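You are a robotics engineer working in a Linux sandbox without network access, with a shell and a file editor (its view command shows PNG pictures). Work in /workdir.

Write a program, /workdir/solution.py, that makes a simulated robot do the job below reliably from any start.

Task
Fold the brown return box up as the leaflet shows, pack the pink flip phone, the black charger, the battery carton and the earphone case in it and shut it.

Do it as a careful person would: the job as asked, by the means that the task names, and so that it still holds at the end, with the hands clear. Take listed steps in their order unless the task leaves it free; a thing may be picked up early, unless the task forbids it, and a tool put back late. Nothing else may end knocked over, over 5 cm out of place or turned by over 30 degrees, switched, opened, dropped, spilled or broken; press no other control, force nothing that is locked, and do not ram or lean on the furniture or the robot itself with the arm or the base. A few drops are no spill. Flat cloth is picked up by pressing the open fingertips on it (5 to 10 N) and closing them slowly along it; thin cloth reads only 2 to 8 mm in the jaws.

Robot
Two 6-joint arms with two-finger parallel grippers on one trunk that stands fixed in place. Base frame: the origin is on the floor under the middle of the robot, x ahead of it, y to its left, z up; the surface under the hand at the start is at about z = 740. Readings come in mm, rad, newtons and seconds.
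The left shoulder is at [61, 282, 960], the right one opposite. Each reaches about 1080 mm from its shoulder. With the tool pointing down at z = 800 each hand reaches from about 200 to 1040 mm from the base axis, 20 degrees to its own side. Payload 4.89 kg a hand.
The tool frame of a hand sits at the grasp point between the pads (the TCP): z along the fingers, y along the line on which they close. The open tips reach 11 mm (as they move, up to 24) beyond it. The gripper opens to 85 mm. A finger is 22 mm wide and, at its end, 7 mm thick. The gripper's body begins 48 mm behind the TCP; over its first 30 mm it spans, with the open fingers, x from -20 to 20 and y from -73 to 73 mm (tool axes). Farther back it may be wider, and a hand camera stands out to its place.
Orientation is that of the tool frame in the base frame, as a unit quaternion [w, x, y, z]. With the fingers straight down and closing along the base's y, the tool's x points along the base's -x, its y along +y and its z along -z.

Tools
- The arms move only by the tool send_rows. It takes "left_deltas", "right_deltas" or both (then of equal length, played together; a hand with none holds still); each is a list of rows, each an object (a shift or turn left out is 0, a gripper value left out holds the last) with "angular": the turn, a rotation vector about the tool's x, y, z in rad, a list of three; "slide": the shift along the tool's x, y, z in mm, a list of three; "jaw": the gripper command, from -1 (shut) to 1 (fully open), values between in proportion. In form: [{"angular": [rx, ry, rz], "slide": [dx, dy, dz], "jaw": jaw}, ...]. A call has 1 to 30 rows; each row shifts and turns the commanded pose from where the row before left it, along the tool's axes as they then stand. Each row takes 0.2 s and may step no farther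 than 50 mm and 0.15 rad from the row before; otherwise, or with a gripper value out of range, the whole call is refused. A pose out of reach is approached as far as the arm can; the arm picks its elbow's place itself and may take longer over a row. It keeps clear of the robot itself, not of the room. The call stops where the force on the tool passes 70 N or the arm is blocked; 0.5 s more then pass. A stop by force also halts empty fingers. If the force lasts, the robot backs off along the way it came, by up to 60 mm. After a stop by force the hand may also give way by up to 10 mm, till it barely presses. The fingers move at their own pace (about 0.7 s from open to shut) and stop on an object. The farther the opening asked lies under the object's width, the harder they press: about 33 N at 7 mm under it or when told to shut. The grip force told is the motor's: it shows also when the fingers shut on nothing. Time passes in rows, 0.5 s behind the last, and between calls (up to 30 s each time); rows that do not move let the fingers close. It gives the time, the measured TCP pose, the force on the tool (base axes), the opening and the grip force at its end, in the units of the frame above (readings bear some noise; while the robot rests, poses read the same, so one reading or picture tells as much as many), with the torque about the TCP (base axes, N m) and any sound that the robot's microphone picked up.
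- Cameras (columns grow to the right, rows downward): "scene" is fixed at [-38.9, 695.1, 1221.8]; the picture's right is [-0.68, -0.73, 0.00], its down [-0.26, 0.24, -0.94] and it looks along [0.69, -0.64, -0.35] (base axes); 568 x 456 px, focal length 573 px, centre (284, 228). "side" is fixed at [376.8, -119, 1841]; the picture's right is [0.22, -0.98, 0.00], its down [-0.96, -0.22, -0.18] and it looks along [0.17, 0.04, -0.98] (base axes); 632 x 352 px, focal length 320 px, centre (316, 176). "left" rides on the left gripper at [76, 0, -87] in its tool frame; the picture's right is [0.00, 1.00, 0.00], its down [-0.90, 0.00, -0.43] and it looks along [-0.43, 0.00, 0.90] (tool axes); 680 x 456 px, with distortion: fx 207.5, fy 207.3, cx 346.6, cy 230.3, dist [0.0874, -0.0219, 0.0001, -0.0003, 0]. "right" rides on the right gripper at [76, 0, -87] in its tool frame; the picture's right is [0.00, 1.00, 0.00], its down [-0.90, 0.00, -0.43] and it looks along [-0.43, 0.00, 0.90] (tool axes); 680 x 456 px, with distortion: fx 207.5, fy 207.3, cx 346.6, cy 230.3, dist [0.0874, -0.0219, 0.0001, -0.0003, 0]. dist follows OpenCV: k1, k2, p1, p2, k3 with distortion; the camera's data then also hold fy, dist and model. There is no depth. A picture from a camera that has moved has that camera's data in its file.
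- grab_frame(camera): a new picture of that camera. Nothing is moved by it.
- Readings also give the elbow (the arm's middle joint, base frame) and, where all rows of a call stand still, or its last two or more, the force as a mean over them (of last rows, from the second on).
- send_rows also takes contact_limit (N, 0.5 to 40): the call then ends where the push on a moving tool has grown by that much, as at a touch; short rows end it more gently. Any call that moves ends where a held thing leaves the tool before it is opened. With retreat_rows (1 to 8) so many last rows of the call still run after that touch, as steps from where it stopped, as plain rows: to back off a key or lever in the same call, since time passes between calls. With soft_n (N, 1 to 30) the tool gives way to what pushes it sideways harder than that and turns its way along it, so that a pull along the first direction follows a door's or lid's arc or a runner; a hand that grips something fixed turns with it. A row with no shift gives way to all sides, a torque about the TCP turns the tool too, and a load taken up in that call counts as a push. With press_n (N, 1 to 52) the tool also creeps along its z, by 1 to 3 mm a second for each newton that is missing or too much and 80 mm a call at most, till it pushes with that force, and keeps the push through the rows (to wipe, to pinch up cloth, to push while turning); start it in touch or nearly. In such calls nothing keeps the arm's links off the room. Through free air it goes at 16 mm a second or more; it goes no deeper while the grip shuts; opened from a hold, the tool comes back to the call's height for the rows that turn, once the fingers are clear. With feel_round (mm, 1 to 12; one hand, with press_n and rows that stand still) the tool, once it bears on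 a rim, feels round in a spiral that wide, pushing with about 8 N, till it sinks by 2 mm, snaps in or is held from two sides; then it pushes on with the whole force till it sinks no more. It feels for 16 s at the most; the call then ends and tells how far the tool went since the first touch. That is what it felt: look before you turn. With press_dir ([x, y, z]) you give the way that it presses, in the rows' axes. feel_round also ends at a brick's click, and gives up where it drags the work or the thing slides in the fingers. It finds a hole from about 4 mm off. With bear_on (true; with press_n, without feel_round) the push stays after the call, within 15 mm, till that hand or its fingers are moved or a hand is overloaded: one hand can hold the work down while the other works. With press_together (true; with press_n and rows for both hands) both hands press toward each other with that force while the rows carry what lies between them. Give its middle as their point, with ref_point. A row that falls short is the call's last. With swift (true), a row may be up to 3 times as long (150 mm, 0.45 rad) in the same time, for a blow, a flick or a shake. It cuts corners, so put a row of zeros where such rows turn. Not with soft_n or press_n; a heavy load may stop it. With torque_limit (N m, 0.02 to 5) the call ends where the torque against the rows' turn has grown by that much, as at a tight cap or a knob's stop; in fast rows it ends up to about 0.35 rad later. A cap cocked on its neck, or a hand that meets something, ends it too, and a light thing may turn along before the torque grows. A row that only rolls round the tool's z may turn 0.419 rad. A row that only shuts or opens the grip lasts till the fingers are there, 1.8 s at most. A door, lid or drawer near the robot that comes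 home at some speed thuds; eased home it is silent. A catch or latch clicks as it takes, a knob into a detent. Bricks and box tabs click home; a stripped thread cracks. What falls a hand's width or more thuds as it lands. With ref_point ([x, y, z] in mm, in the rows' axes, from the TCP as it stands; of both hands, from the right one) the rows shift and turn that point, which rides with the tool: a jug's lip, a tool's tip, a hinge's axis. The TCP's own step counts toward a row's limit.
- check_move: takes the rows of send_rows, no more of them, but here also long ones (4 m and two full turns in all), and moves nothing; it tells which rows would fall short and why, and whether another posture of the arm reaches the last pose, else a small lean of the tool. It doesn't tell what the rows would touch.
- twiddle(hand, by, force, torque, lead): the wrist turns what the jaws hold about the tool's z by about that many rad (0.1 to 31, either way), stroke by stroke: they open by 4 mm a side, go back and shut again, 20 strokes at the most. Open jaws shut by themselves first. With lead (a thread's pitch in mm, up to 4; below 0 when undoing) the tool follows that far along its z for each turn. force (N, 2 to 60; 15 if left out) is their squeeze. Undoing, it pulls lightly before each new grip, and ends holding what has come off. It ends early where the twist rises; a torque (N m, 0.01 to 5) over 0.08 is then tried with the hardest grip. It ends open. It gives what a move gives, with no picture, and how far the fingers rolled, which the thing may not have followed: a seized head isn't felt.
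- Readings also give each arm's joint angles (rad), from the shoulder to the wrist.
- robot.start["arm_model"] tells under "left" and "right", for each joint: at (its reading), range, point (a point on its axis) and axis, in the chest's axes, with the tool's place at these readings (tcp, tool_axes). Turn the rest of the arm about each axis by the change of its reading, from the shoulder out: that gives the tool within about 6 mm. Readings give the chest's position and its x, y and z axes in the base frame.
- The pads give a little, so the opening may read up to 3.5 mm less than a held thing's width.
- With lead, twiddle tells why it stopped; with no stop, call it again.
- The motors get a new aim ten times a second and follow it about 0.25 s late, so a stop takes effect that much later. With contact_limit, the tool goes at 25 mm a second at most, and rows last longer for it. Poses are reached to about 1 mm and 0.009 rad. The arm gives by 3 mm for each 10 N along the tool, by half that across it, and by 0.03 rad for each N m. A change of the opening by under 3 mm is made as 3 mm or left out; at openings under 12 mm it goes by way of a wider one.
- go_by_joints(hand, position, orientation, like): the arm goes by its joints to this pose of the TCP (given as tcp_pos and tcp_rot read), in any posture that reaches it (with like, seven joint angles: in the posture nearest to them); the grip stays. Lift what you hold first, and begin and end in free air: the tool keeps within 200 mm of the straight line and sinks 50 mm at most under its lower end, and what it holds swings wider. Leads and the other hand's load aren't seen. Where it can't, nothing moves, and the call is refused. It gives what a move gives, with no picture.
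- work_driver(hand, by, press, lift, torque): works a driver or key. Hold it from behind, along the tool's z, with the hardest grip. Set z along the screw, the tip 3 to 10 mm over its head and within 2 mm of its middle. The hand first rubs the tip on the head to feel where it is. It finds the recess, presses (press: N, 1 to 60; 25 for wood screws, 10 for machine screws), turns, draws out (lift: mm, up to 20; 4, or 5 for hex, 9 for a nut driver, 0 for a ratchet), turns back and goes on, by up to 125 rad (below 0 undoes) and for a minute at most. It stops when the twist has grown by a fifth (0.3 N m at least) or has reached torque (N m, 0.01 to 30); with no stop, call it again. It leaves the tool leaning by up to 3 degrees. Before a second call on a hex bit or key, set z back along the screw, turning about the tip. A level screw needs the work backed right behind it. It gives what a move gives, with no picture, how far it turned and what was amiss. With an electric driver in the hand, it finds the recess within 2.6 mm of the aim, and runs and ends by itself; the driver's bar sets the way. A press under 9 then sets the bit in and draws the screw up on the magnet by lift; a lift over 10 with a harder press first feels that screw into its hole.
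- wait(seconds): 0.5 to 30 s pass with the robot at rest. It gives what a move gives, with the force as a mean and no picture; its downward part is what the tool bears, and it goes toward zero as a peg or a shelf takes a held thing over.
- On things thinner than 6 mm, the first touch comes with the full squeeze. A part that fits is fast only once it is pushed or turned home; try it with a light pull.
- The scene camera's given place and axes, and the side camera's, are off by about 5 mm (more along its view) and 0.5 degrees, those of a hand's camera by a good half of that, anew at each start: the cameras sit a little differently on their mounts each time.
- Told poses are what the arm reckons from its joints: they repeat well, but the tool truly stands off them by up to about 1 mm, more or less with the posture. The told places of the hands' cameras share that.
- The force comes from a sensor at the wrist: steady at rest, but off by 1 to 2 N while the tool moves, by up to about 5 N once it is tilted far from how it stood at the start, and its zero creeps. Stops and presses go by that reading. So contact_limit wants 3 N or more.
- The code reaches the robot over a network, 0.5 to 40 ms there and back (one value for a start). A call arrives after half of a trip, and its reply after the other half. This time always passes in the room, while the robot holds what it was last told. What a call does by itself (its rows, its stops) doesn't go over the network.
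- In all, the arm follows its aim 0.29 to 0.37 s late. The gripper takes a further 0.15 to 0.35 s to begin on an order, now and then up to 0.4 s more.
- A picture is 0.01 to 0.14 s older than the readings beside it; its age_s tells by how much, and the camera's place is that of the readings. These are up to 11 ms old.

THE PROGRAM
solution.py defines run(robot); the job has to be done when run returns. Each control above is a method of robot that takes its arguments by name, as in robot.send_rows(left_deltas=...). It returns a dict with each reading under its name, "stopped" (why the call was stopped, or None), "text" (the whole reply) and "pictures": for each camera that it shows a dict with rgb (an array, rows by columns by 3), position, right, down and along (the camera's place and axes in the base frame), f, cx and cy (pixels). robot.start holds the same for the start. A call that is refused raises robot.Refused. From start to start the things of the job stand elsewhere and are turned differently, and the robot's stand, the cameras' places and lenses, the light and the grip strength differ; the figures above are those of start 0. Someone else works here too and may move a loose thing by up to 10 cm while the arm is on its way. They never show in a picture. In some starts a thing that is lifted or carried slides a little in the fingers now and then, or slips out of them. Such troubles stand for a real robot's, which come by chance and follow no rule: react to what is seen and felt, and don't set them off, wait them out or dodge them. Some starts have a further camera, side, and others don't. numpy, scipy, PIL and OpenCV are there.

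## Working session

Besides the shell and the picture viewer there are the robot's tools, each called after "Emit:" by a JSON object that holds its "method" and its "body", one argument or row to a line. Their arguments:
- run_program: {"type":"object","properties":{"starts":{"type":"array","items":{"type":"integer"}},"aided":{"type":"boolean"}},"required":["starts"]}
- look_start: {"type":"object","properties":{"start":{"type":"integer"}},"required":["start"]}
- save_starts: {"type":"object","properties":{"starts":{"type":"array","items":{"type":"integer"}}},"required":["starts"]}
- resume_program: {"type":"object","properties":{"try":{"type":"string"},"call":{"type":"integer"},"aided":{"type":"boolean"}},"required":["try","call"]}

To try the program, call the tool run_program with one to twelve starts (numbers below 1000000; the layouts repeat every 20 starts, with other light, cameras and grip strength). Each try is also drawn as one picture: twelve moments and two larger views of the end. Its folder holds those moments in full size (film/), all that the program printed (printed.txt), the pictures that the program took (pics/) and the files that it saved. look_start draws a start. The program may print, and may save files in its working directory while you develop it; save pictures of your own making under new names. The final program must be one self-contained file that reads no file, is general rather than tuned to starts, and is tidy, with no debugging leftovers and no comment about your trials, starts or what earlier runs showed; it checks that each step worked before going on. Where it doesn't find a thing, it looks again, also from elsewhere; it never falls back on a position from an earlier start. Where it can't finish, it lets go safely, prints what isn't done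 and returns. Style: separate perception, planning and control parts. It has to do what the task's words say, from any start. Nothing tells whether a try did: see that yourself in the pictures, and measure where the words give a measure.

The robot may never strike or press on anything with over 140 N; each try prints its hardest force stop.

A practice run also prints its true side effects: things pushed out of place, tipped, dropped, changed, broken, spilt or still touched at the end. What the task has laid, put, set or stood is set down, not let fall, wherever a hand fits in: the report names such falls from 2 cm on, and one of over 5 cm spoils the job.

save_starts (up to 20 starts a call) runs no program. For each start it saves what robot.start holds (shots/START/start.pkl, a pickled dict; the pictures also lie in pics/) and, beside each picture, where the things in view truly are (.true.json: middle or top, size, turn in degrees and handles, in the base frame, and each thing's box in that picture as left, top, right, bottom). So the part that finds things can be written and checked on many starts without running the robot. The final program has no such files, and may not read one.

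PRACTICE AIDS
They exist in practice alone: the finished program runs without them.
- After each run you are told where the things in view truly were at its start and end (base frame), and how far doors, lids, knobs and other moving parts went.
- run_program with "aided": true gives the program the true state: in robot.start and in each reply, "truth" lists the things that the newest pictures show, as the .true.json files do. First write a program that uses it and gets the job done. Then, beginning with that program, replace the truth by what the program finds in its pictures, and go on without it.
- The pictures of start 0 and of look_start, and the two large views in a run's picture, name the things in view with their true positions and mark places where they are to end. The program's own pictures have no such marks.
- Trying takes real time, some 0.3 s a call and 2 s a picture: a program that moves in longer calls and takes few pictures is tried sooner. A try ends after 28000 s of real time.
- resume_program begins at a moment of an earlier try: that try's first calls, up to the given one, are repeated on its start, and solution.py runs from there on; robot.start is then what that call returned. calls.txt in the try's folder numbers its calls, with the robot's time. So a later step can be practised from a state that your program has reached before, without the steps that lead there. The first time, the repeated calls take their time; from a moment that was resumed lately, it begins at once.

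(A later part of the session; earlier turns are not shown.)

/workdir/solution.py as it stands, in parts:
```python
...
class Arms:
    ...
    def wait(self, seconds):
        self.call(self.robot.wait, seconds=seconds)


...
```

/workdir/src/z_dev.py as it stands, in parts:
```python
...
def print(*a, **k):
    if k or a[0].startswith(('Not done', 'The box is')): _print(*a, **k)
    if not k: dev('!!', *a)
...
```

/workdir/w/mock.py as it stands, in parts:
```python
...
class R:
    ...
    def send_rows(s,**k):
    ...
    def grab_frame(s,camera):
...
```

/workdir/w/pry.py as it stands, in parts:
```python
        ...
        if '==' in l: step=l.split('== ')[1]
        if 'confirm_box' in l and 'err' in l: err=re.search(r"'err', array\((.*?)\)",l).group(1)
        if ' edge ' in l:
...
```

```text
truly, at the start (base frame, mm): brown return box middle [497.0, -149.0, 741.0], turned -74.0 degrees; pink flip phone middle [432.0, 180.0, 749.0], turned -72.0 degrees; brown return box inside top [498.0, -149.0, 743.0], turned -74.0 degrees; black charger middle [561.0, 164.0, 751.0], turned 78.0 degrees; battery carton middle [675.0, -352.0, 748.0], turned -161.0 degrees; earphone case middle [512.0, -346.0, 750.0], turned 100.0 degrees; brown return box right front ear middle [442.0, -283.0, 741.0], turned to -0.0 degrees (shut 90.0, open 0.0); brown return box right side middle [528.0, -258.0, 741.0], turned to 0.0 degrees (shut 90.0, open 0.0); brown return box right back ear middle [612.0, -233.0, 741.0], turned to 0.0 degrees (shut 90.0, open 0.0); brown return box left back ear middle [549.0, -16.0, 741.0], turned to 0.0 degrees (shut 90.0, open 0.0); brown return box left lid wing middle [635.0, -2.0, 741.0], turned to 0.0 degrees (shut 90.0, open 0.0);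 brown return box front wall middle [412.0, -174.0, 741.0], turned to -0.0 degrees (shut 90.0, open 0.0); brown return box wall top middle [388.0, -181.0, 741.0], turned to -0.0 degrees (shut 90.0, open 0.0); brown return box left side middle [465.0, -41.0, 741.0], turned to 0.0 degrees (shut 90.0, open 0.0); brown return box inner wall middle [365.0, -188.0, 741.0], turned to 0.0 degrees (shut 90.0, open 0.0); brown return box right lid wing middle [693.0, -199.0, 741.0], turned to 0.0 degrees (shut 90.0, open 0.0)
truly, at the end (base frame, mm): brown return box middle [455.0, -68.0, 741.0], turned -92.0 degrees; pink flip phone middle [439.0, -36.0, 752.0], turned 178.0 degrees; brown return box inside top [457.0, -68.0, 743.0], turned -92.0 degrees; black charger middle [432.0, -117.0, 754.0], turned -2.0 degrees; battery carton middle [485.0, -32.0, 751.0], turned 178.0 degrees; earphone case middle [480.0, -112.0, 753.0], turned 83.0 degrees; blue charging lead middle [606.0, 486.0, 742.0]; yellow charging lead middle [606.0, 595.0, 742.0]; blue pin plug middle [700.0, 459.0, 744.0], turned -90.0 degrees; blue wide plug middle [696.0, 511.0, 744.0], turned -90.0 degrees; brown return box right lid wing middle [457.0, -156.0, 768.0], turned to 88.7 degrees (shut 90.0, open 0.0); brown return box right side middle [452.0, -160.0, 763.0], turned to 89.2 degrees (shut 90.0, open 0.0); yellow pin plug middle [700.0, 569.0, 744.0], turned -90.0 degrees; brown return box right back ear middle [516.0, -138.0, 763.0], turned to 89.3 degrees (shut 90.0, open 0.0); yellow wide plug middle [696.0, 621.0, 744.0], turned -90.0 degrees; brown return box right front ear middle [390.0, -131.0, 763.0], turned to 89.5 degrees (shut 90.0, open 0.0)
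truly, parts that move: brown return box right front ear turns from 90 (shut) to 0 (open) degrees: -0 at the start, -49.5 to 169.5 on the way, 89.5 at the end; brown return box right side turns from 90 (shut) to 0 (open) degrees: 0 at the start, 0 to 151.9 on the way, 89.2 at the end; brown return box right back ear turns from 90 (shut) to 0 (open) degrees: 0 at the start, -49.5 to 168.7 on the way, 89.3 at the end; brown return box left back ear turns from 90 (shut) to 0 (open) degrees: 0 at the start, -51.9 to 168.7 on the way, 89.3 at the end; brown return box left lid wing turns from 90 (shut) to 0 (open) degrees: 0 at the start, 0 to 156.1 on the way, 89.9 at the end; brown return box front wall turns from 90 (shut) to 0 (open) degrees: -0 at the start, -0 to 90.7 on the way, 89.3 at the end; brown return box wall top turns from 90 (shut) to 0 (open) degrees: -0 at the start, -0 to 98.4 on the way, 89.1 at the end; brown return box left side turns from 90 (shut) to 0 (open) degrees: 0 at the start, 0 to 152.4 on the way, 89.2 at the end
The box is folded, packed and shut.

start 1367: the program ran to its end; ended at 680 s after 427 calls; force stops 0; side effects: none; picture: runs/039_start1367/film.png
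truly, at the start (base frame, mm): brown return box middle [483.0, 20.0, 741.0], turned -103.0 degrees; pink flip phone middle [528.0, 238.0, 749.0], turned -12.0 degrees; brown return box inside top [484.0, 20.0, 743.0], turned -103.0 degrees; black charger middle [732.0, 280.0, 751.0], turned 31.0 degrees; battery carton middle [540.0, -180.0, 748.0], turned -65.0 degrees; earphone case middle [557.0, -273.0, 750.0], turned 143.0 degrees; leaflet middle [894.0, 301.0, 873.0], turned -90.0 degrees; brown return box right back ear middle [542.0, -110.0, 741.0], turned to 0.0 degrees (shut 90.0, open 0.0); brown return box right lid wing middle [629.0, -120.0, 741.0], turned to 0.0 degrees (shut 90.0, open 0.0); brown return box right side middle [457.0, -90.0, 741.0], turned to 0.0 degrees (shut 90.0, open 0.0); brown return box lid middle [650.0, -19.0, 741.0], turned to -0.0 degrees (shut 90.0, open 0.0); brown return box back wall middle [569.0, 0.0, 741.0], turned to -0.0 degrees (shut 90.0, open 0.0); blue pin plug middle [700.0, 609.0, 744.0], turned -90.0 degrees; brown return box lid flap middle [726.0, -37.0, 741.0], turned to 0.0 degrees (shut 90.0, open 0.0); brown return box right front ear middle [369.0, -69.0, 741.0], turned to -0.0 degrees (shut 90.0, open 0.0); brown return box left back ear middle [594.0, 110.0, 741.0], turned to 0.0 degrees (shut 90.0, open 0.0)
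truly, at the end (base frame, mm): brown return box middle [454.0, 24.0, 741.0], turned -91.0 degrees; pink flip phone middle [437.0, 56.0, 752.0], turned -2.0 degrees; brown return box inside top [455.0, 23.0, 743.0], turned -91.0 degrees; black charger middle [433.0, -27.0, 754.0], turned -1.0 degrees; battery carton middle [486.0, 60.0, 751.0], turned 178.0 degrees; earphone case middle [479.0, -20.0, 753.0], turned 127.0 degrees; ferrite rod middle [534.0, -635.0, 754.0], turned -90.0 degrees; square speaker middle [661.0, -629.0, 777.0], turned -90.0 degrees; blue charging lead middle [606.0, 635.0, 742.0]; blue pin plug middle [700.0, 609.0, 744.0], turned -90.0 degrees; brown return box left lid wing middle [460.0, 111.0, 770.0], turned to 87.7 degrees (shut 90.0, open 0.0); brown return box left side middle [456.0, 115.0, 763.0], turned to 89.2 degrees (shut 90.0, open 0.0); amplifier board middle [654.0, -713.0, 783.0], turned -90.0 degrees; radio parts board middle [570.0, -727.0, 757.0], turned -90.0 degrees; blue wide plug middle [696.0, 661.0, 744.0], turned -90.0 degrees; brown return box left back ear middle [519.0, 89.0, 763.0], turned to 89.3 degrees (shut 90.0, open 0.0)
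truly, parts that move: brown return box right back ear turns from 90 (shut) to 0 (open) degrees: 0 at the start, -43.4 to 168.8 on the way, 89.3 at the end; brown return box right lid wing turns from 90 (shut) to 0 (open) degrees: 0 at the start, 0 to 152.8 on the way, 87.3 at the end; brown return box right side turns from 90 (shut) to 0 (open) degrees: 0 at the start, 0 to 150.2 on the way, 89.2 at the end; brown return box lid turns from 90 (shut) to 0 (open) degrees: -0 at the start, -2.2 to 91.9 on the way, 91.9 at the end; brown return box back wall turns from 90 (shut) to 0 (open) degrees: -0 at the start, -0.2 to 90.6 on the way, 86.9 at the end; brown return box lid flap turns from 90 (shut) to 0 (open) degrees: 0 at the start, 0 to 97.6 on the way, 87.3 at the end; brown return box right front ear turns from 90 (shut) to 0 (open) degrees: -0 at the start, -43.4 to 169 on the way, 89.5 at the end; brown return box left back ear turns from 90 (shut) to 0 (open) degrees: 0 at the start, -52 to 168.8 on the way, 89.3 at the end
stand up and lock the front wall: the inner wall does not lie against the front wall
The box is folded, packed and shut.
```

View /workdir/runs/039_start3348/film.png

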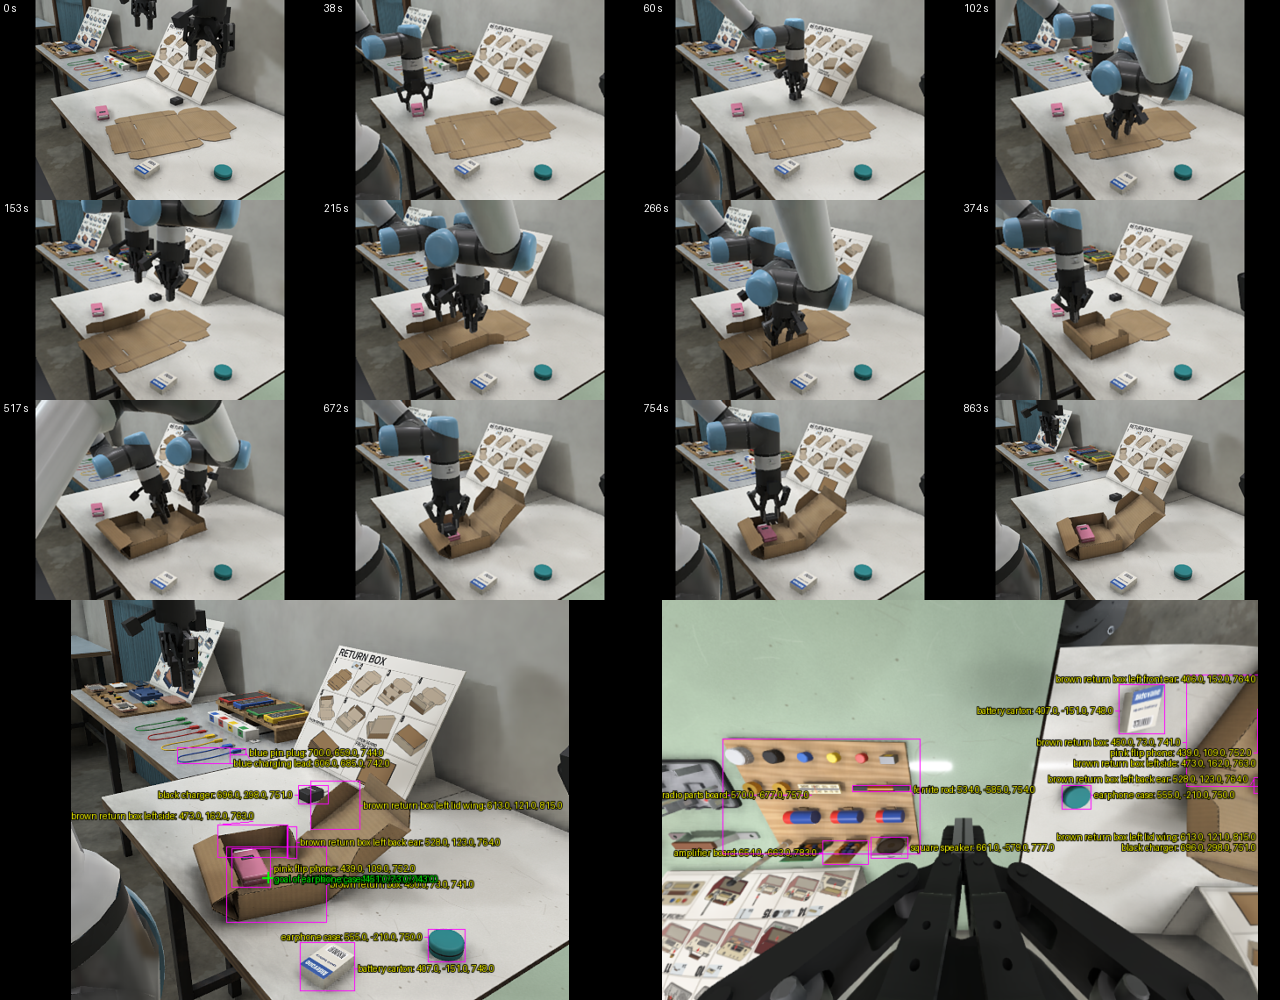

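```bash
cd /workdir && ls runs/039_start3348 runs/039_start3348/film; ls runs/039_start3348/pics | wc -l; ls runs/039_start3348/pics | sed -n '1,6p'; sed -n '150,156p' runs/039_start3348/calls.txt | cut -c1-250
```

```text
runs/039_start3348:
calls.txt
film
film.png
pics
printed.txt
solution.py

runs/039_start3348/film:
00_0s.png
01_38s.png
02_60s.png
03_102s.png
04_153s.png
05_215s.png
06_266s.png
07_374s.png
08_517s.png
09_672s.png
10_754s.png
11_863s.png
216
000_left.json
000_left.png
000_right.json
000_right.png
000_scene.json
000_scene.png
150 229.2 s send_rows
151 231.7 s send_rows
152 234.4 s send_rows
153 238.3 s send_rows
154 241.3 s send_rows
155 242.5 s send_rows
156 243.5 s send_rows
```

```bash
cd /workdir && for s in 3348 7302 8816 1367; do echo $s $(grep wait runs/039_start$s/calls.txt | awk '{printf "%s@%s ", $1,$2}'); done; sed -n '/^def roll_strokes/,/^def lid_point/p' solution.py | head -5; for d in runs/034* runs/035*; do echo -n "$(basename $d): "; awk '/== stand up/,/== raise the left wing/' $d/log.txt | grep -A5 'roll gap' | grep -E 'roll gap|send' | sed -n '1p;5p' | sed -E 's/ +/ /g; s/r:.*//' | tr '\n' ' '; awk '/== stand up/,/== raise the left wing/' $d/log.txt | grep ' inspect ' | tail -1 | grep -oE "err.*\]|(fr|to|in)=[-0-9/]+" | tr '\n' ' ' | sed -E "s/', array//; s/ +/ /g"; echo; done
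```

```text
3348 206@334.2 222@358.0 331@543.9 337@560.9
7302 193@311.8 211@338.5 257@424.7 348@580.5 354@596.1 465@781.7
8816 195@320.2 211@345.6 232@389.4 248@414.6 269@456.6 285@482.4 306@524.3 324@552.4 427@727.2 433@743.0 546@933.1
1367 155@238.9 171@263.3 213@330.7 304@474.4 310@490.1 422@670.9
def roll_strokes(bent):
    """One finger rolls the inner wall over and down while the other backs the front wall; an
    inner wall that is bent already is met lower down.
    Returns the start, the strokes with their step lengths, and the exit."""
    def astride(inner, outer, gap=None):
034_start56: [209 340s] roll gap 9.2  #213 send l:[-2.7 1.7 26.6] g0.0  err([-1.2, -0.3, 0.2] fr=90/89 to=90/90 in=90/89 
034_start62: [192 314s] roll gap 17.3  #196 send l:[ 0.6 -0.2 0.2] g31.7  err([-0.1, 0.7, -0.2] fr=90/89 to=90/88 in=90/92 
034_start63: [188 304s] roll gap 9.7  #192 send l:[-0.8 3.2 25.3] g0.0  err([-1.4, 0.1, -0. ] fr=90/89 to=90/91 in=90/88 
034_start64: [205 319s] roll gap 9.6  #209 send l:[-2.7 5.4 28.6] g0.0  err([-0.7, 0.2, -0.1] fr=90/89 to=90/91 in=90/88 
034_start65: [243 354s] roll gap 9.3  #247 send l:[-0.8 1.9 26. ] g0.0  err([-0.9, -0.5, 0. ] fr=90/89 to=90/90 in=90/89 
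034_start68: [226 357s] roll gap 9.6  #230 send l:[-1.9 4.2 29.1] g0.0  err([-0.9, 0.4, -0.3] fr=90/89 to=90/90 in=90/89 
034_start70: 
034_start78: [171 279s] roll gap 9.2  #175 send l:[-0.9 5. 27. ] g0.0  err([ 0.1, 0.7, -0.3] fr=90/89 to=90/89 in=90/90 
035_start109: [175 285s] roll gap 9.3  #179 send l:[-1.3 2.5 24.2] g0.0  err([-0.7, -0.6, -0. ] fr=90/89 to=90/89 in=90/90 
035_start110: [224 352s] roll gap 9.3  #228 send l:[ 2.5 4.1 23.3] g0.0  err([-0.6, 1.6, -0.5] fr=90/89 to=90/90 in=90/89 
035_start111: [188 304s] roll gap 9.2  #192 send l:[-2.3 6.8 27.6] g0.0  err([-1.7, -0.2, 0.3] fr=90/89 to=90/91 in=90/88 
035_start112: [173 289s] roll gap 9.3  #177 send l:[-1.9 5.3 27.7] g0.0  err([-0.9, -0.2, 0.2] fr=90/89 to=90/93 in=90/86 
035_start113: [190 318s] roll gap 9.3  #194 send l:[-1.1 6.3 26.3] g0.0  err([ 0.2, -0.5, -0.2] fr=90/89 to=90/93 in=90/86 
035_start115: [171 274s] roll gap 9.2  #175 send l:[-1.9 2.5 24.2] g0.0  err([ 0.2, 0.5, -0. ] fr=90/89 to=90/89 in=90/90 
035_start117: [188 301s] roll gap 9.2  #192 send l:[-2.8 6.2 26.1] g0.0  err([ 0.3, 0.6, -0.1] fr=90/89 to=90/92 in=90/87 
035_start119: [212 331s] roll gap 9.6  #216 send l:[-1.5 5.6 26. ] g0.0  err([-0.8, -0.7, 0.2] fr=90/89 to=90/88 in=90/91 
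```

```bash
cd /workdir && cat > w/probe.py <<'E'
def run(robot):
    import pickle
    T = {}
    r = robot.start
    for k in ('left_tcp_pos', 'left_force', 'left_finger_gap', 'right_tcp_pos', 'right_force'): print(k, r.get(k), end='; ')
    print(r.get('heard'))
    for c in ('left', 'right', 'scene'):
        o = robot.grab_frame(camera=c)
        for t in o.get('truth', []): T[t['name']] = t
    b = T['brown return box']; print(b['centre'], b['yaw'], {n[17:]: (t.get('now'), t['centre']) for n, t in T.items() if any(w in n for w in ('front', 'inner', 'wall top'))})
E
cp w/probe.py solution.py
```

```text
(no output)
```

Emit:
{"method": "resume_program", "body": {
  "try": "039_start3348",
  "call": 222,
  "aided": true
}}

```text
start 3348: the program ran to its end; ended at 358 s after 3 calls; force stops 0; side effects: bx is still touched; bx front is still touched; bx inner is still touched; picture: runs/040_start3348/film.png
truly, at the start (base frame, mm): brown return box middle [541.0, 76.0, 741.0], turned -106.0 degrees; pink flip phone middle [443.0, 295.0, 749.0], turned 162.0 degrees; brown return box inside top [542.0, 76.0, 743.0], turned -106.0 degrees; black charger middle [745.0, 216.0, 751.0], turned 93.0 degrees; battery carton middle [403.0, -82.0, 748.0], turned 103.0 degrees; earphone case middle [555.0, -210.0, 750.0], turned -93.0 degrees; brown return box right back ear middle [594.0, -56.0, 741.0], turned to 0.0 degrees (shut 90.0, open 0.0); brown return box right side middle [510.0, -33.0, 741.0], turned to 0.0 degrees (shut 90.0, open 0.0); leaflet middle [898.0, 349.0, 873.0], turned -91.0 degrees; brown return box right lid wing middle [680.0, -70.0, 741.0], turned to 0.0 degrees (shut 90.0, open 0.0); brown return box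 right front ear middle [423.0, -8.0, 741.0], turned to -0.0 degrees (shut 90.0, open 0.0); brown return box back wall middle [625.0, 52.0, 741.0], turned to -0.0 degrees (shut 90.0, open 0.0); brown return box left back ear middle [656.0, 161.0, 741.0], turned to 0.0 degrees (shut 90.0, open 0.0); brown return box left side middle [571.0, 185.0, 741.0], turned to 0.0 degrees (shut 90.0, open 0.0); brown return box lid middle [705.0, 29.0, 741.0], turned to -0.0 degrees (shut 90.0, open 0.0); brown return box front wall middle [456.0, 100.0, 741.0], turned to -0.0 degrees (shut 90.0, open 0.0)
truly, at the end (base frame, mm): brown return box middle [459.0, 76.0, 741.0], turned -90.0 degrees; pink flip phone middle [439.0, 329.0, 749.0], turned 162.0 degrees; brown return box inside top [461.0, 76.0, 743.0], turned -90.0 degrees; black charger middle [695.0, 298.0, 751.0], turned 93.0 degrees; battery carton middle [407.0, -151.0, 748.0], turned 103.0 degrees; earphone case middle [555.0, -210.0, 750.0], turned -93.0 degrees; brown return box inner wall middle [400.0, 76.0, 766.0], turned to 107.0 degrees (shut 90.0, open 0.0); brown return box front wall middle [392.0, 76.0, 763.0], turned to 89.6 degrees (shut 90.0, open 0.0); brown return box wall top middle [395.0, 76.0, 786.0], turned to 70.1 degrees (shut 90.0, open 0.0); brown return box right back ear middle [522.0, 9.0, 763.0], turned to 90.6 degrees (shut 90.0, open 0.0); brown return box left front ear middle [396.0, 141.0, 763.0], turned to 89.6 degrees (shut 90.0, open 0.0); brown return box right side middle [459.0, -15.0, 763.0], turned to 90.3 degrees (shut 90.0, open 0.0); brown return box back wall middle [547.0, 76.0, 741.0], turned to 0.0 degrees (shut 90.0, open 0.0); brown return box right front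 ear middle [395.0, 12.0, 763.0], turned to 89.6 degrees (shut 90.0, open 0.0); brown return box left back ear middle [522.0, 143.0, 763.0], turned to 91.0 degrees (shut 90.0, open 0.0); brown return box left side middle [459.0, 168.0, 763.0], turned to 90.3 degrees (shut 90.0, open 0.0)
truly, parts that move: brown return box right back ear turns from 90 (shut) to 0 (open) degrees: 0 at the start, -55.2 to 168.1 on the way, 90.6 at the end; brown return box right side turns from 90 (shut) to 0 (open) degrees: 0 at the start, 0 to 153.6 on the way, 90.3 at the end; brown return box right lid wing turns from 90 (shut) to 0 (open) degrees: 0 at the start, 0 to 0 on the way, 0 at the end; brown return box right front ear turns from 90 (shut) to 0 (open) degrees: -0 at the start, -55.3 to 169.4 on the way, 89.6 at the end; brown return box back wall turns from 90 (shut) to 0 (open) degrees: -0 at the start, -0.2 to -0 on the way, 0 at the end; brown return box left back ear turns from 90 (shut) to 0 (open) degrees: 0 at the start, -52.8 to 168.9 on the way, 91 at the end; brown return box left side turns from 90 (shut) to 0 (open) degrees: 0 at the start, 0 to 152.5 on the way, 90.3 at the end; brown return box lid turns from 90 (shut) to 0 (open) degrees: -0 at the start, -0 to 0.1 on the way, 0 at the end
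left_tcp_pos [396.0, 85.3, 772.2]; left_force [1.4, -1.4, 3.7]; left_finger_gap 11.2; right_tcp_pos [488.2, 46.3, 766.6]; right_force [-2.4, -0.5, 28.6]; None
[459.0, 76.0, 741.0] -90.0 {'inner wall': (107.0, [400.0, 76.0, 766.0]), 'front wall': (89.6, [392.0, 76.0, 763.0]), 'wall top': (70.1, [395.0, 76.0, 786.0]), 'left front ear': (89.6, [396.0, 141.0, 763.0]), 'right front ear': (89.6, [395.0, 12.0, 763.0])}
```

```bash
cd /workdir && sed -n '206,232p' runs/039_start3348/calls.txt | awk '{printf "%s@%s%s ", $1,$2,substr($4,1,1)}'; echo; cat > w/probe.py <<'E'
def run(robot):
    def show(tag, r):
        T = {}
        for c in ('left', 'right'):
            for t in robot.grab_frame(camera=c).get('truth', []): T[t['name']] = t
        print(tag, *[r.get(k) for k in ('left_tcp_pos', 'left_force', 'left_finger_gap', 'left_grip_force', 'heard', 'stopped')],
              [T.get('brown return box ' + n, {}).get('now') for n in ('front wall', 'wall top', 'inner wall')])
    show('start', robot.start)
    for g in (6, 6, 0):
        robot.send_rows(left_deltas=[{'jaw': g / 42.5 - 1}])
        show(g, robot.wait(seconds=1))
    for i in range(3):
        show('down', robot.send_rows(left_deltas=[{'slide': [0, 0, 1.5]}] + [{}] * 3))
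E
cp w/probe.py solution.py
```

```text
206@334.2w 207@336.1s 208@339.2s 209@339.3g 210@339.3g 211@340.7s 212@342.4s 213@343.8s 214@345.3s 215@346.8s 216@348.5s 217@349.7s 218@350.8s 219@352.6s 220@353.7s 221@355.5s 222@358.0w 223@359.8s 224@361.1s 225@363.0s 226@365.3s 227@366.7s 228@367.9s 229@368.8s 230@373.9s 231@376.2s 232@378.6s 
```

Emit:
{"method": "resume_program", "body": {
  "try": "039_start3348",
  "call": 222,
  "aided": true
}}

```text
start 3348: the program ran to its end; ended at 371 s after 23 calls; force stops 0; side effects: bx is still touched; bx front is still touched; bx inner is still touched; picture: runs/041_start3348/film.png
truly, at the start (base frame, mm): brown return box middle [541.0, 76.0, 741.0], turned -106.0 degrees; pink flip phone middle [443.0, 295.0, 749.0], turned 162.0 degrees; brown return box inside top [542.0, 76.0, 743.0], turned -106.0 degrees; black charger middle [745.0, 216.0, 751.0], turned 93.0 degrees; battery carton middle [403.0, -82.0, 748.0], turned 103.0 degrees; earphone case middle [555.0, -210.0, 750.0], turned -93.0 degrees; brown return box right back ear middle [594.0, -56.0, 741.0], turned to 0.0 degrees (shut 90.0, open 0.0); brown return box right side middle [510.0, -33.0, 741.0], turned to 0.0 degrees (shut 90.0, open 0.0); leaflet middle [898.0, 349.0, 873.0], turned -91.0 degrees; brown return box right lid wing middle [680.0, -70.0, 741.0], turned to 0.0 degrees (shut 90.0, open 0.0); brown return box right front ear middle [423.0, -8.0, 741.0], turned to -0.0 degrees (shut 90.0, open 0.0); brown return box back wall middle [625.0, 52.0, 741.0], turned to -0.0 degrees (shut 90.0, open 0.0); brown return box left back ear middle [656.0, 161.0, 741.0], turned to 0.0 degrees (shut 90.0, open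 0.0); brown return box left side middle [571.0, 185.0, 741.0], turned to 0.0 degrees (shut 90.0, open 0.0); brown return box lid middle [705.0, 29.0, 741.0], turned to -0.0 degrees (shut 90.0, open 0.0); brown return box front wall middle [456.0, 100.0, 741.0], turned to -0.0 degrees (shut 90.0, open 0.0)
truly, at the end (base frame, mm): brown return box middle [459.0, 76.0, 741.0], turned -90.0 degrees; pink flip phone middle [439.0, 329.0, 749.0], turned 162.0 degrees; brown return box inside top [461.0, 76.0, 743.0], turned -90.0 degrees; black charger middle [695.0, 298.0, 751.0], turned 93.0 degrees; battery carton middle [407.0, -151.0, 748.0], turned 103.0 degrees; earphone case middle [555.0, -210.0, 750.0], turned -93.0 degrees; brown return box inner wall middle [399.0, 76.0, 765.0], turned to 107.5 degrees (shut 90.0, open 0.0); brown return box front wall middle [392.0, 76.0, 763.0], turned to 89.9 degrees (shut 90.0, open 0.0); brown return box wall top middle [396.0, 76.0, 786.0], turned to 72.8 degrees (shut 90.0, open 0.0); brown return box right back ear middle [522.0, 9.0, 763.0], turned to 90.6 degrees (shut 90.0, open 0.0); brown return box left front ear middle [396.0, 141.0, 763.0], turned to 89.6 degrees (shut 90.0, open 0.0); brown return box right side middle [459.0, -15.0, 763.0], turned to 90.3 degrees (shut 90.0, open 0.0); brown return box back wall middle [547.0, 76.0, 741.0], turned to 0.0 degrees (shut 90.0, open 0.0); brown return box left back ear middle [522.0, 143.0, 763.0], turned to 91.0 degrees (shut 90.0, open 0.0); brown return box left side middle [459.0, 168.0, 763.0], turned to 90.3 degrees (shut 90.0, open 0.0); brown return box lid middle [630.0, 76.0, 742.0], turned to -0.0 degrees (shut 90.0, open 0.0)
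truly, parts that move: brown return box right back ear turns from 90 (shut) to 0 (open) degrees: 0 at the start, 0 to 90.6 on the way, 90.6 at the end; brown return box right side turns from 90 (shut) to 0 (open) degrees: 0 at the start, 0 to 90.3 on the way, 90.3 at the end; brown return box right lid wing turns from 90 (shut) to 0 (open) degrees: 0 at the start, 0 to 0 on the way, 0 at the end; brown return box right front ear turns from 90 (shut) to 0 (open) degrees: -0 at the start, -0 to -0 on the way, -0 at the end; brown return box back wall turns from 90 (shut) to 0 (open) degrees: -0 at the start, -0 to -0 on the way, 0 at the end; brown return box left back ear turns from 90 (shut) to 0 (open) degrees: 0 at the start, 0 to 91 on the way, 91 at the end; brown return box left side turns from 90 (shut) to 0 (open) degrees: 0 at the start, 0 to 90.3 on the way, 90.3 at the end; brown return box lid turns from 90 (shut) to 0 (open) degrees: -0 at the start, -0 to -0 on the way, -0 at the end
start [396.0, 85.3, 772.2] [1.4, -1.4, 3.7] 11.2 9.3 None None [89.6, 70.1, 106.9]
6 [395.9, 85.3, 772.2] [0.7, -0.3, 3.9] 11.2 10.5 None None [89.7, 70.0, 107.3]
6 [395.8, 85.3, 772.2] [0.7, -0.5, 3.7] 10.9 10.0 None None [89.7, 69.9, 107.8]
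0 [395.1, 85.5, 772.0] [-0.7, -0.3, 3.6] 9.2 21.2 None None [89.9, 71.0, 109.2]
down [395.1, 85.5, 772.0] [-0.1, 0.6, 9.2] 9.2 21.6 None None [89.9, 71.1, 109.1]
down [395.1, 85.5, 771.9] [-0.8, 1.1, 11.7] 9.2 22.1 None None [89.9, 71.5, 108.7]
down [395.1, 85.5, 771.8] [-1.3, 1.5, 14.3] 9.2 22.0 None None [89.9, 72.8, 107.5]
```

```bash
cd /workdir && cat > w/probe.py <<'E'
import numpy as np
from scipy.spatial.transform import Rotation
def run(robot):
    def show(tag, r):
        T = {}; heard = [r.get('heard')]
        for c in ('left', 'right'):
            o = robot.grab_frame(camera=c); heard.append(o.get('heard'))
            for t in o.get('truth', []): T[t['name']] = t
        print(tag, *[r.get(k) for k in ('left_force', 'left_finger_gap', 'left_grip_force')], r['left_tcp_pos'][2], [h for h in heard if h] or '', (r.get('stopped') or '')[:20],
              [T.get('brown return box ' + n, {}).get('now') for n in ('front wall', 'wall top', 'inner wall')])
    jaw = lambda g: robot.send_rows(left_deltas=[{'jaw': g / 42.5 - 1}])
    def z(d, n): return robot.send_rows(left_deltas=[{'slide': [0, 0, d / n]}] * n + [{}] * 2)
    show('start', robot.start)
    jaw(0); r = robot.wait(seconds=2); show('shut', r)
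    if r['left_finger_gap'] > 12: return
    show('open', jaw(20)); show('open', robot.wait(seconds=1))
    show('up', z(-64, 4)); jaw(0); show('up', robot.wait(seconds=2))
    show('near', z(20, 2))
    for i in range(5): show('press', z(3, 1))
E
cp w/probe.py solution.py
```

```text
(no output)
```

Emit:
{"method": "resume_program", "body": {
  "try": "039_start3348",
  "call": 222,
  "aided": true
}}

```text
start 3348: the program ran to its end; ended at 380 s after 37 calls; force stops 0; side effects: bx is still touched; bx roll is still touched; picture: runs/042_start3348/film.png
truly, at the start (base frame, mm): brown return box middle [541.0, 76.0, 741.0], turned -106.0 degrees; pink flip phone middle [443.0, 295.0, 749.0], turned 162.0 degrees; brown return box inside top [542.0, 76.0, 743.0], turned -106.0 degrees; black charger middle [745.0, 216.0, 751.0], turned 93.0 degrees; battery carton middle [403.0, -82.0, 748.0], turned 103.0 degrees; earphone case middle [555.0, -210.0, 750.0], turned -93.0 degrees; brown return box right back ear middle [594.0, -56.0, 741.0], turned to 0.0 degrees (shut 90.0, open 0.0); brown return box right side middle [510.0, -33.0, 741.0], turned to 0.0 degrees (shut 90.0, open 0.0); leaflet middle [898.0, 349.0, 873.0], turned -91.0 degrees; brown return box right lid wing middle [680.0, -70.0, 741.0], turned to 0.0 degrees (shut 90.0, open 0.0); brown return box right front ear middle [423.0, -8.0, 741.0], turned to -0.0 degrees (shut 90.0, open 0.0); brown return box back wall middle [625.0, 52.0, 741.0], turned to -0.0 degrees (shut 90.0, open 0.0); brown return box left back ear middle [656.0, 161.0, 741.0], turned to 0.0 degrees (shut 90.0, open 0.0); brown return box left side middle [571.0, 185.0, 741.0], turned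 to 0.0 degrees (shut 90.0, open 0.0); brown return box lid middle [705.0, 29.0, 741.0], turned to -0.0 degrees (shut 90.0, open 0.0); brown return box front wall middle [456.0, 100.0, 741.0], turned to -0.0 degrees (shut 90.0, open 0.0)
truly, at the end (base frame, mm): brown return box middle [459.0, 76.0, 741.0], turned -90.0 degrees; pink flip phone middle [439.0, 329.0, 749.0], turned 162.0 degrees; brown return box inside top [461.0, 76.0, 743.0], turned -90.0 degrees; black charger middle [695.0, 298.0, 751.0], turned 93.0 degrees; battery carton middle [407.0, -151.0, 748.0], turned 103.0 degrees; earphone case middle [555.0, -210.0, 750.0], turned -93.0 degrees; brown return box wall top middle [397.0, 76.0, 785.0], turned to 88.6 degrees (shut 90.0, open 0.0); brown return box inner wall middle [400.0, 76.0, 763.0], turned to 90.5 degrees (shut 90.0, open 0.0); brown return box front wall middle [393.0, 76.0, 763.0], turned to 90.7 degrees (shut 90.0, open 0.0); brown return box right back ear middle [522.0, 9.0, 763.0], turned to 90.6 degrees (shut 90.0, open 0.0); brown return box right side middle [459.0, -15.0, 763.0], turned to 90.1 degrees (shut 90.0, open 0.0); brown return box back wall middle [547.0, 76.0, 741.0], turned to 0.0 degrees (shut 90.0, open 0.0); brown return box left back ear middle [522.0, 143.0, 763.0], turned to 91.0 degrees (shut 90.0, open 0.0); brown return box left side middle [459.0, 168.0, 763.0], turned to 90.1 degrees (shut 90.0, open 0.0); brown return box lid middle [630.0, 76.0, 742.0], turned to -0.0 degrees (shut 90.0, open 0.0); brown return box right lid wing middle [633.0, -27.0, 742.0], turned to 0.0 degrees (shut 90.0, open 0.0)
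truly, parts that move: brown return box right back ear turns from 90 (shut) to 0 (open) degrees: 0 at the start, 0 to 90.6 on the way, 90.6 at the end; brown return box right side turns from 90 (shut) to 0 (open) degrees: 0 at the start, 0 to 90.3 on the way, 90.1 at the end; brown return box right lid wing turns from 90 (shut) to 0 (open) degrees: 0 at the start, 0 to 0 on the way, 0 at the end; brown return box right front ear turns from 90 (shut) to 0 (open) degrees: -0 at the start, -0 to -0 on the way, -0 at the end; brown return box back wall turns from 90 (shut) to 0 (open) degrees: -0 at the start, -0 to -0 on the way, 0 at the end; brown return box left back ear turns from 90 (shut) to 0 (open) degrees: 0 at the start, 0 to 91 on the way, 91 at the end; brown return box left side turns from 90 (shut) to 0 (open) degrees: 0 at the start, 0 to 90.3 on the way, 90.1 at the end; brown return box lid turns from 90 (shut) to 0 (open) degrees: -0 at the start, -0 to -0 on the way, -0 at the end
start [1.4, -1.4, 3.7] 11.2 9.3 772.2   [89.6, 70.1, 106.9]
shut [-1.1, -0.4, 4.0] 9.2 22.0 772.0   [89.9, 71.3, 108.8]
open [0.3, 0.1, -1.3] 20.4 0.2 772.2   [89.6, 75.4, 103.4]
open [0.2, 0.0, -1.5] 20.4 0.0 772.2   [89.5, 76.2, 102.6]
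up [-0.7, 0.4, -1.9] 20.4 0.0 834.1   [89.5, 76.5, 102.3]
up [-0.5, 0.6, -1.9] 0.0 15.9 834.2   [89.5, 76.9, 101.9]
near [-0.7, 0.8, -0.7] 0.0 15.8 813.8   [89.5, 77.1, 101.8]
press [-0.5, 0.1, -0.6] 0.0 15.9 811.0   [89.5, 77.2, 101.6]
press [-2.0, 2.5, 4.4] 0.0 16.4 810.4 ['click, click']  [89.5, 80.6, 98.3]
press [-1.5, 2.4, 11.4] 0.0 15.6 810.1   [90.1, 80.6, 98.3]
press [-2.0, 3.7, 18.4] 0.0 12.3 809.7   [90.6, 84.0, 95.0]
press [-4.6, 4.8, 26.6] 0.0 12.5 809.3   [90.7, 88.6, 90.5]
```

Emit:
{"method": "resume_program", "body": {
  "try": "039_start8816",
  "call": 211,
  "aided": true
}}

```text
start 8816: the program ran to its end; ended at 367 s after 37 calls; force stops 0; side effects: bx is still touched; picture: runs/043_start8816/film.png
truly, at the start (base frame, mm): brown return box middle [612.0, 42.0, 741.0], turned -145.0 degrees; pink flip phone middle [463.0, 335.0, 749.0], turned -178.0 degrees; brown return box inside top [613.0, 41.0, 743.0], turned -145.0 degrees; black charger middle [632.0, 309.0, 751.0], turned -10.0 degrees; battery carton middle [420.0, -152.0, 748.0], turned 139.0 degrees; earphone case middle [528.0, -170.0, 750.0], turned -76.0 degrees; brown return box right lid wing middle [628.0, -159.0, 741.0], turned to 0.0 degrees (shut 90.0, open 0.0); brown return box right back ear middle [570.0, -94.0, 741.0], turned to 0.0 degrees (shut 90.0, open 0.0); brown return box lid middle [710.0, -98.0, 741.0], turned to -0.0 degrees (shut 90.0, open 0.0); brown return box back wall middle [663.0, -30.0, 741.0], turned to -0.0 degrees (shut 90.0, open 0.0); brown return box lid flap middle [756.0, -162.0, 741.0], turned to 0.0 degrees (shut 90.0, open 0.0); brown return box right side middle [519.0, -23.0, 741.0], turned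 to 0.0 degrees (shut 90.0, open 0.0); brown return box left front ear middle [652.0, 181.0, 741.0], turned to -0.0 degrees (shut 90.0, open 0.0); brown return box left lid wing middle [796.0, -41.0, 741.0], turned to 0.0 degrees (shut 90.0, open 0.0); brown return box inner wall middle [533.0, 155.0, 741.0], turned to 0.0 degrees (shut 90.0, open 0.0); brown return box left back ear middle [755.0, 36.0, 741.0], turned to 0.0 degrees (shut 90.0, open 0.0)
truly, at the end (base frame, mm): brown return box middle [509.0, 44.0, 741.0], turned -90.0 degrees; pink flip phone middle [463.0, 335.0, 749.0], turned -178.0 degrees; brown return box inside top [510.0, 44.0, 743.0], turned -90.0 degrees; black charger middle [632.0, 309.0, 751.0], turned -10.0 degrees; battery carton middle [445.0, -223.0, 748.0], turned 139.0 degrees; earphone case middle [535.0, -269.0, 750.0], turned -76.0 degrees; brown return box right back ear middle [571.0, -24.0, 764.0], turned to 90.9 degrees (shut 90.0, open 0.0); brown return box front wall middle [420.0, 44.0, 742.0], turned to 0.2 degrees (shut 90.0, open 0.0); brown return box left front ear middle [446.0, 110.0, 765.0], turned to 91.4 degrees (shut 90.0, open 0.0); brown return box right side middle [508.0, -48.0, 763.0], turned to 87.6 degrees (shut 90.0, open 0.0); brown return box back wall middle [597.0, 44.0, 741.0], turned to 0.0 degrees (shut 90.0, open 0.0); brown return box wall top middle [395.0, 44.0, 742.0], turned to 0.0 degrees (shut 90.0, open 0.0); brown return box right front ear middle [446.0, -21.0, 764.0], turned to 91.0 degrees (shut 90.0, open 0.0); brown return box inner wall middle [371.0, 45.0, 742.0], turned to 0.1 degrees (shut 90.0, open 0.0); brown return box left back ear middle [572.0, 112.0, 764.0],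 turned to 91.1 degrees (shut 90.0, open 0.0); brown return box left side middle [509.0, 137.0, 763.0], turned to 86.6 degrees (shut 90.0, open 0.0)
truly, parts that move: brown return box right lid wing turns from 90 (shut) to 0 (open) degrees: 0 at the start, 0 to 0 on the way, 0 at the end; brown return box right back ear turns from 90 (shut) to 0 (open) degrees: 0 at the start, -51.1 to 168.4 on the way, 90.9 at the end; brown return box lid turns from 90 (shut) to 0 (open) degrees: -0 at the start, -0 to 0.2 on the way, 0 at the end; brown return box back wall turns from 90 (shut) to 0 (open) degrees: -0 at the start, -0.2 to -0 on the way, 0 at the end; brown return box lid flap turns from 90 (shut) to 0 (open) degrees: 0 at the start, 0 to 0 on the way, 0 at the end; brown return box right side turns from 90 (shut) to 0 (open) degrees: 0 at the start, 0 to 152.6 on the way, 87.6 at the end; brown return box left front ear turns from 90 (shut) to 0 (open) degrees: -0 at the start, -59.5 to 169.2 on the way, 91.4 at the end; brown return box left lid wing turns from 90 (shut) to 0 (open) degrees: 0 at the start, 0 to 0 on the way, 0 at the end
start [0.1, 0.2, -0.1] 5.1 0.0 770.5   [0.2, 0.0, 0.1]
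shut [-0.1, 0.1, -0.4] 0.0 27.8 769.7   [0.2, 0.0, 0.1]
open [0.3, 0.1, 0.0] 20.1 0.1 769.9   [0.2, 0.0, 0.1]
open [0.2, 0.0, -0.1] 20.1 0.0 769.9   [0.2, 0.0, 0.1]
up [-0.1, 0.0, -0.4] 20.1 0.1 834.1   [0.2, 0.0, 0.1]
up [0.1, 0.1, -0.5] 0.0 31.2 834.3   [0.2, 0.0, 0.1]
near [0.1, -0.1, -0.3] 0.0 31.2 813.7   [0.2, 0.0, 0.1]
press [0.1, -0.1, -0.3] 0.0 31.7 811.1   [0.2, 0.0, 0.1]
press [0.2, -0.4, -0.3] 0.0 31.1 808.2   [0.2, 0.0, 0.1]
press [0.3, 0.0, -0.4] 0.0 31.2 805.6   [0.2, 0.0, 0.1]
press [0.2, 0.2, 0.1] 0.0 30.9 802.1   [0.2, 0.0, 0.1]
press [0.0, 0.0, 0.0] 0.0 31.1 799.4   [0.2, 0.0, 0.1]
```

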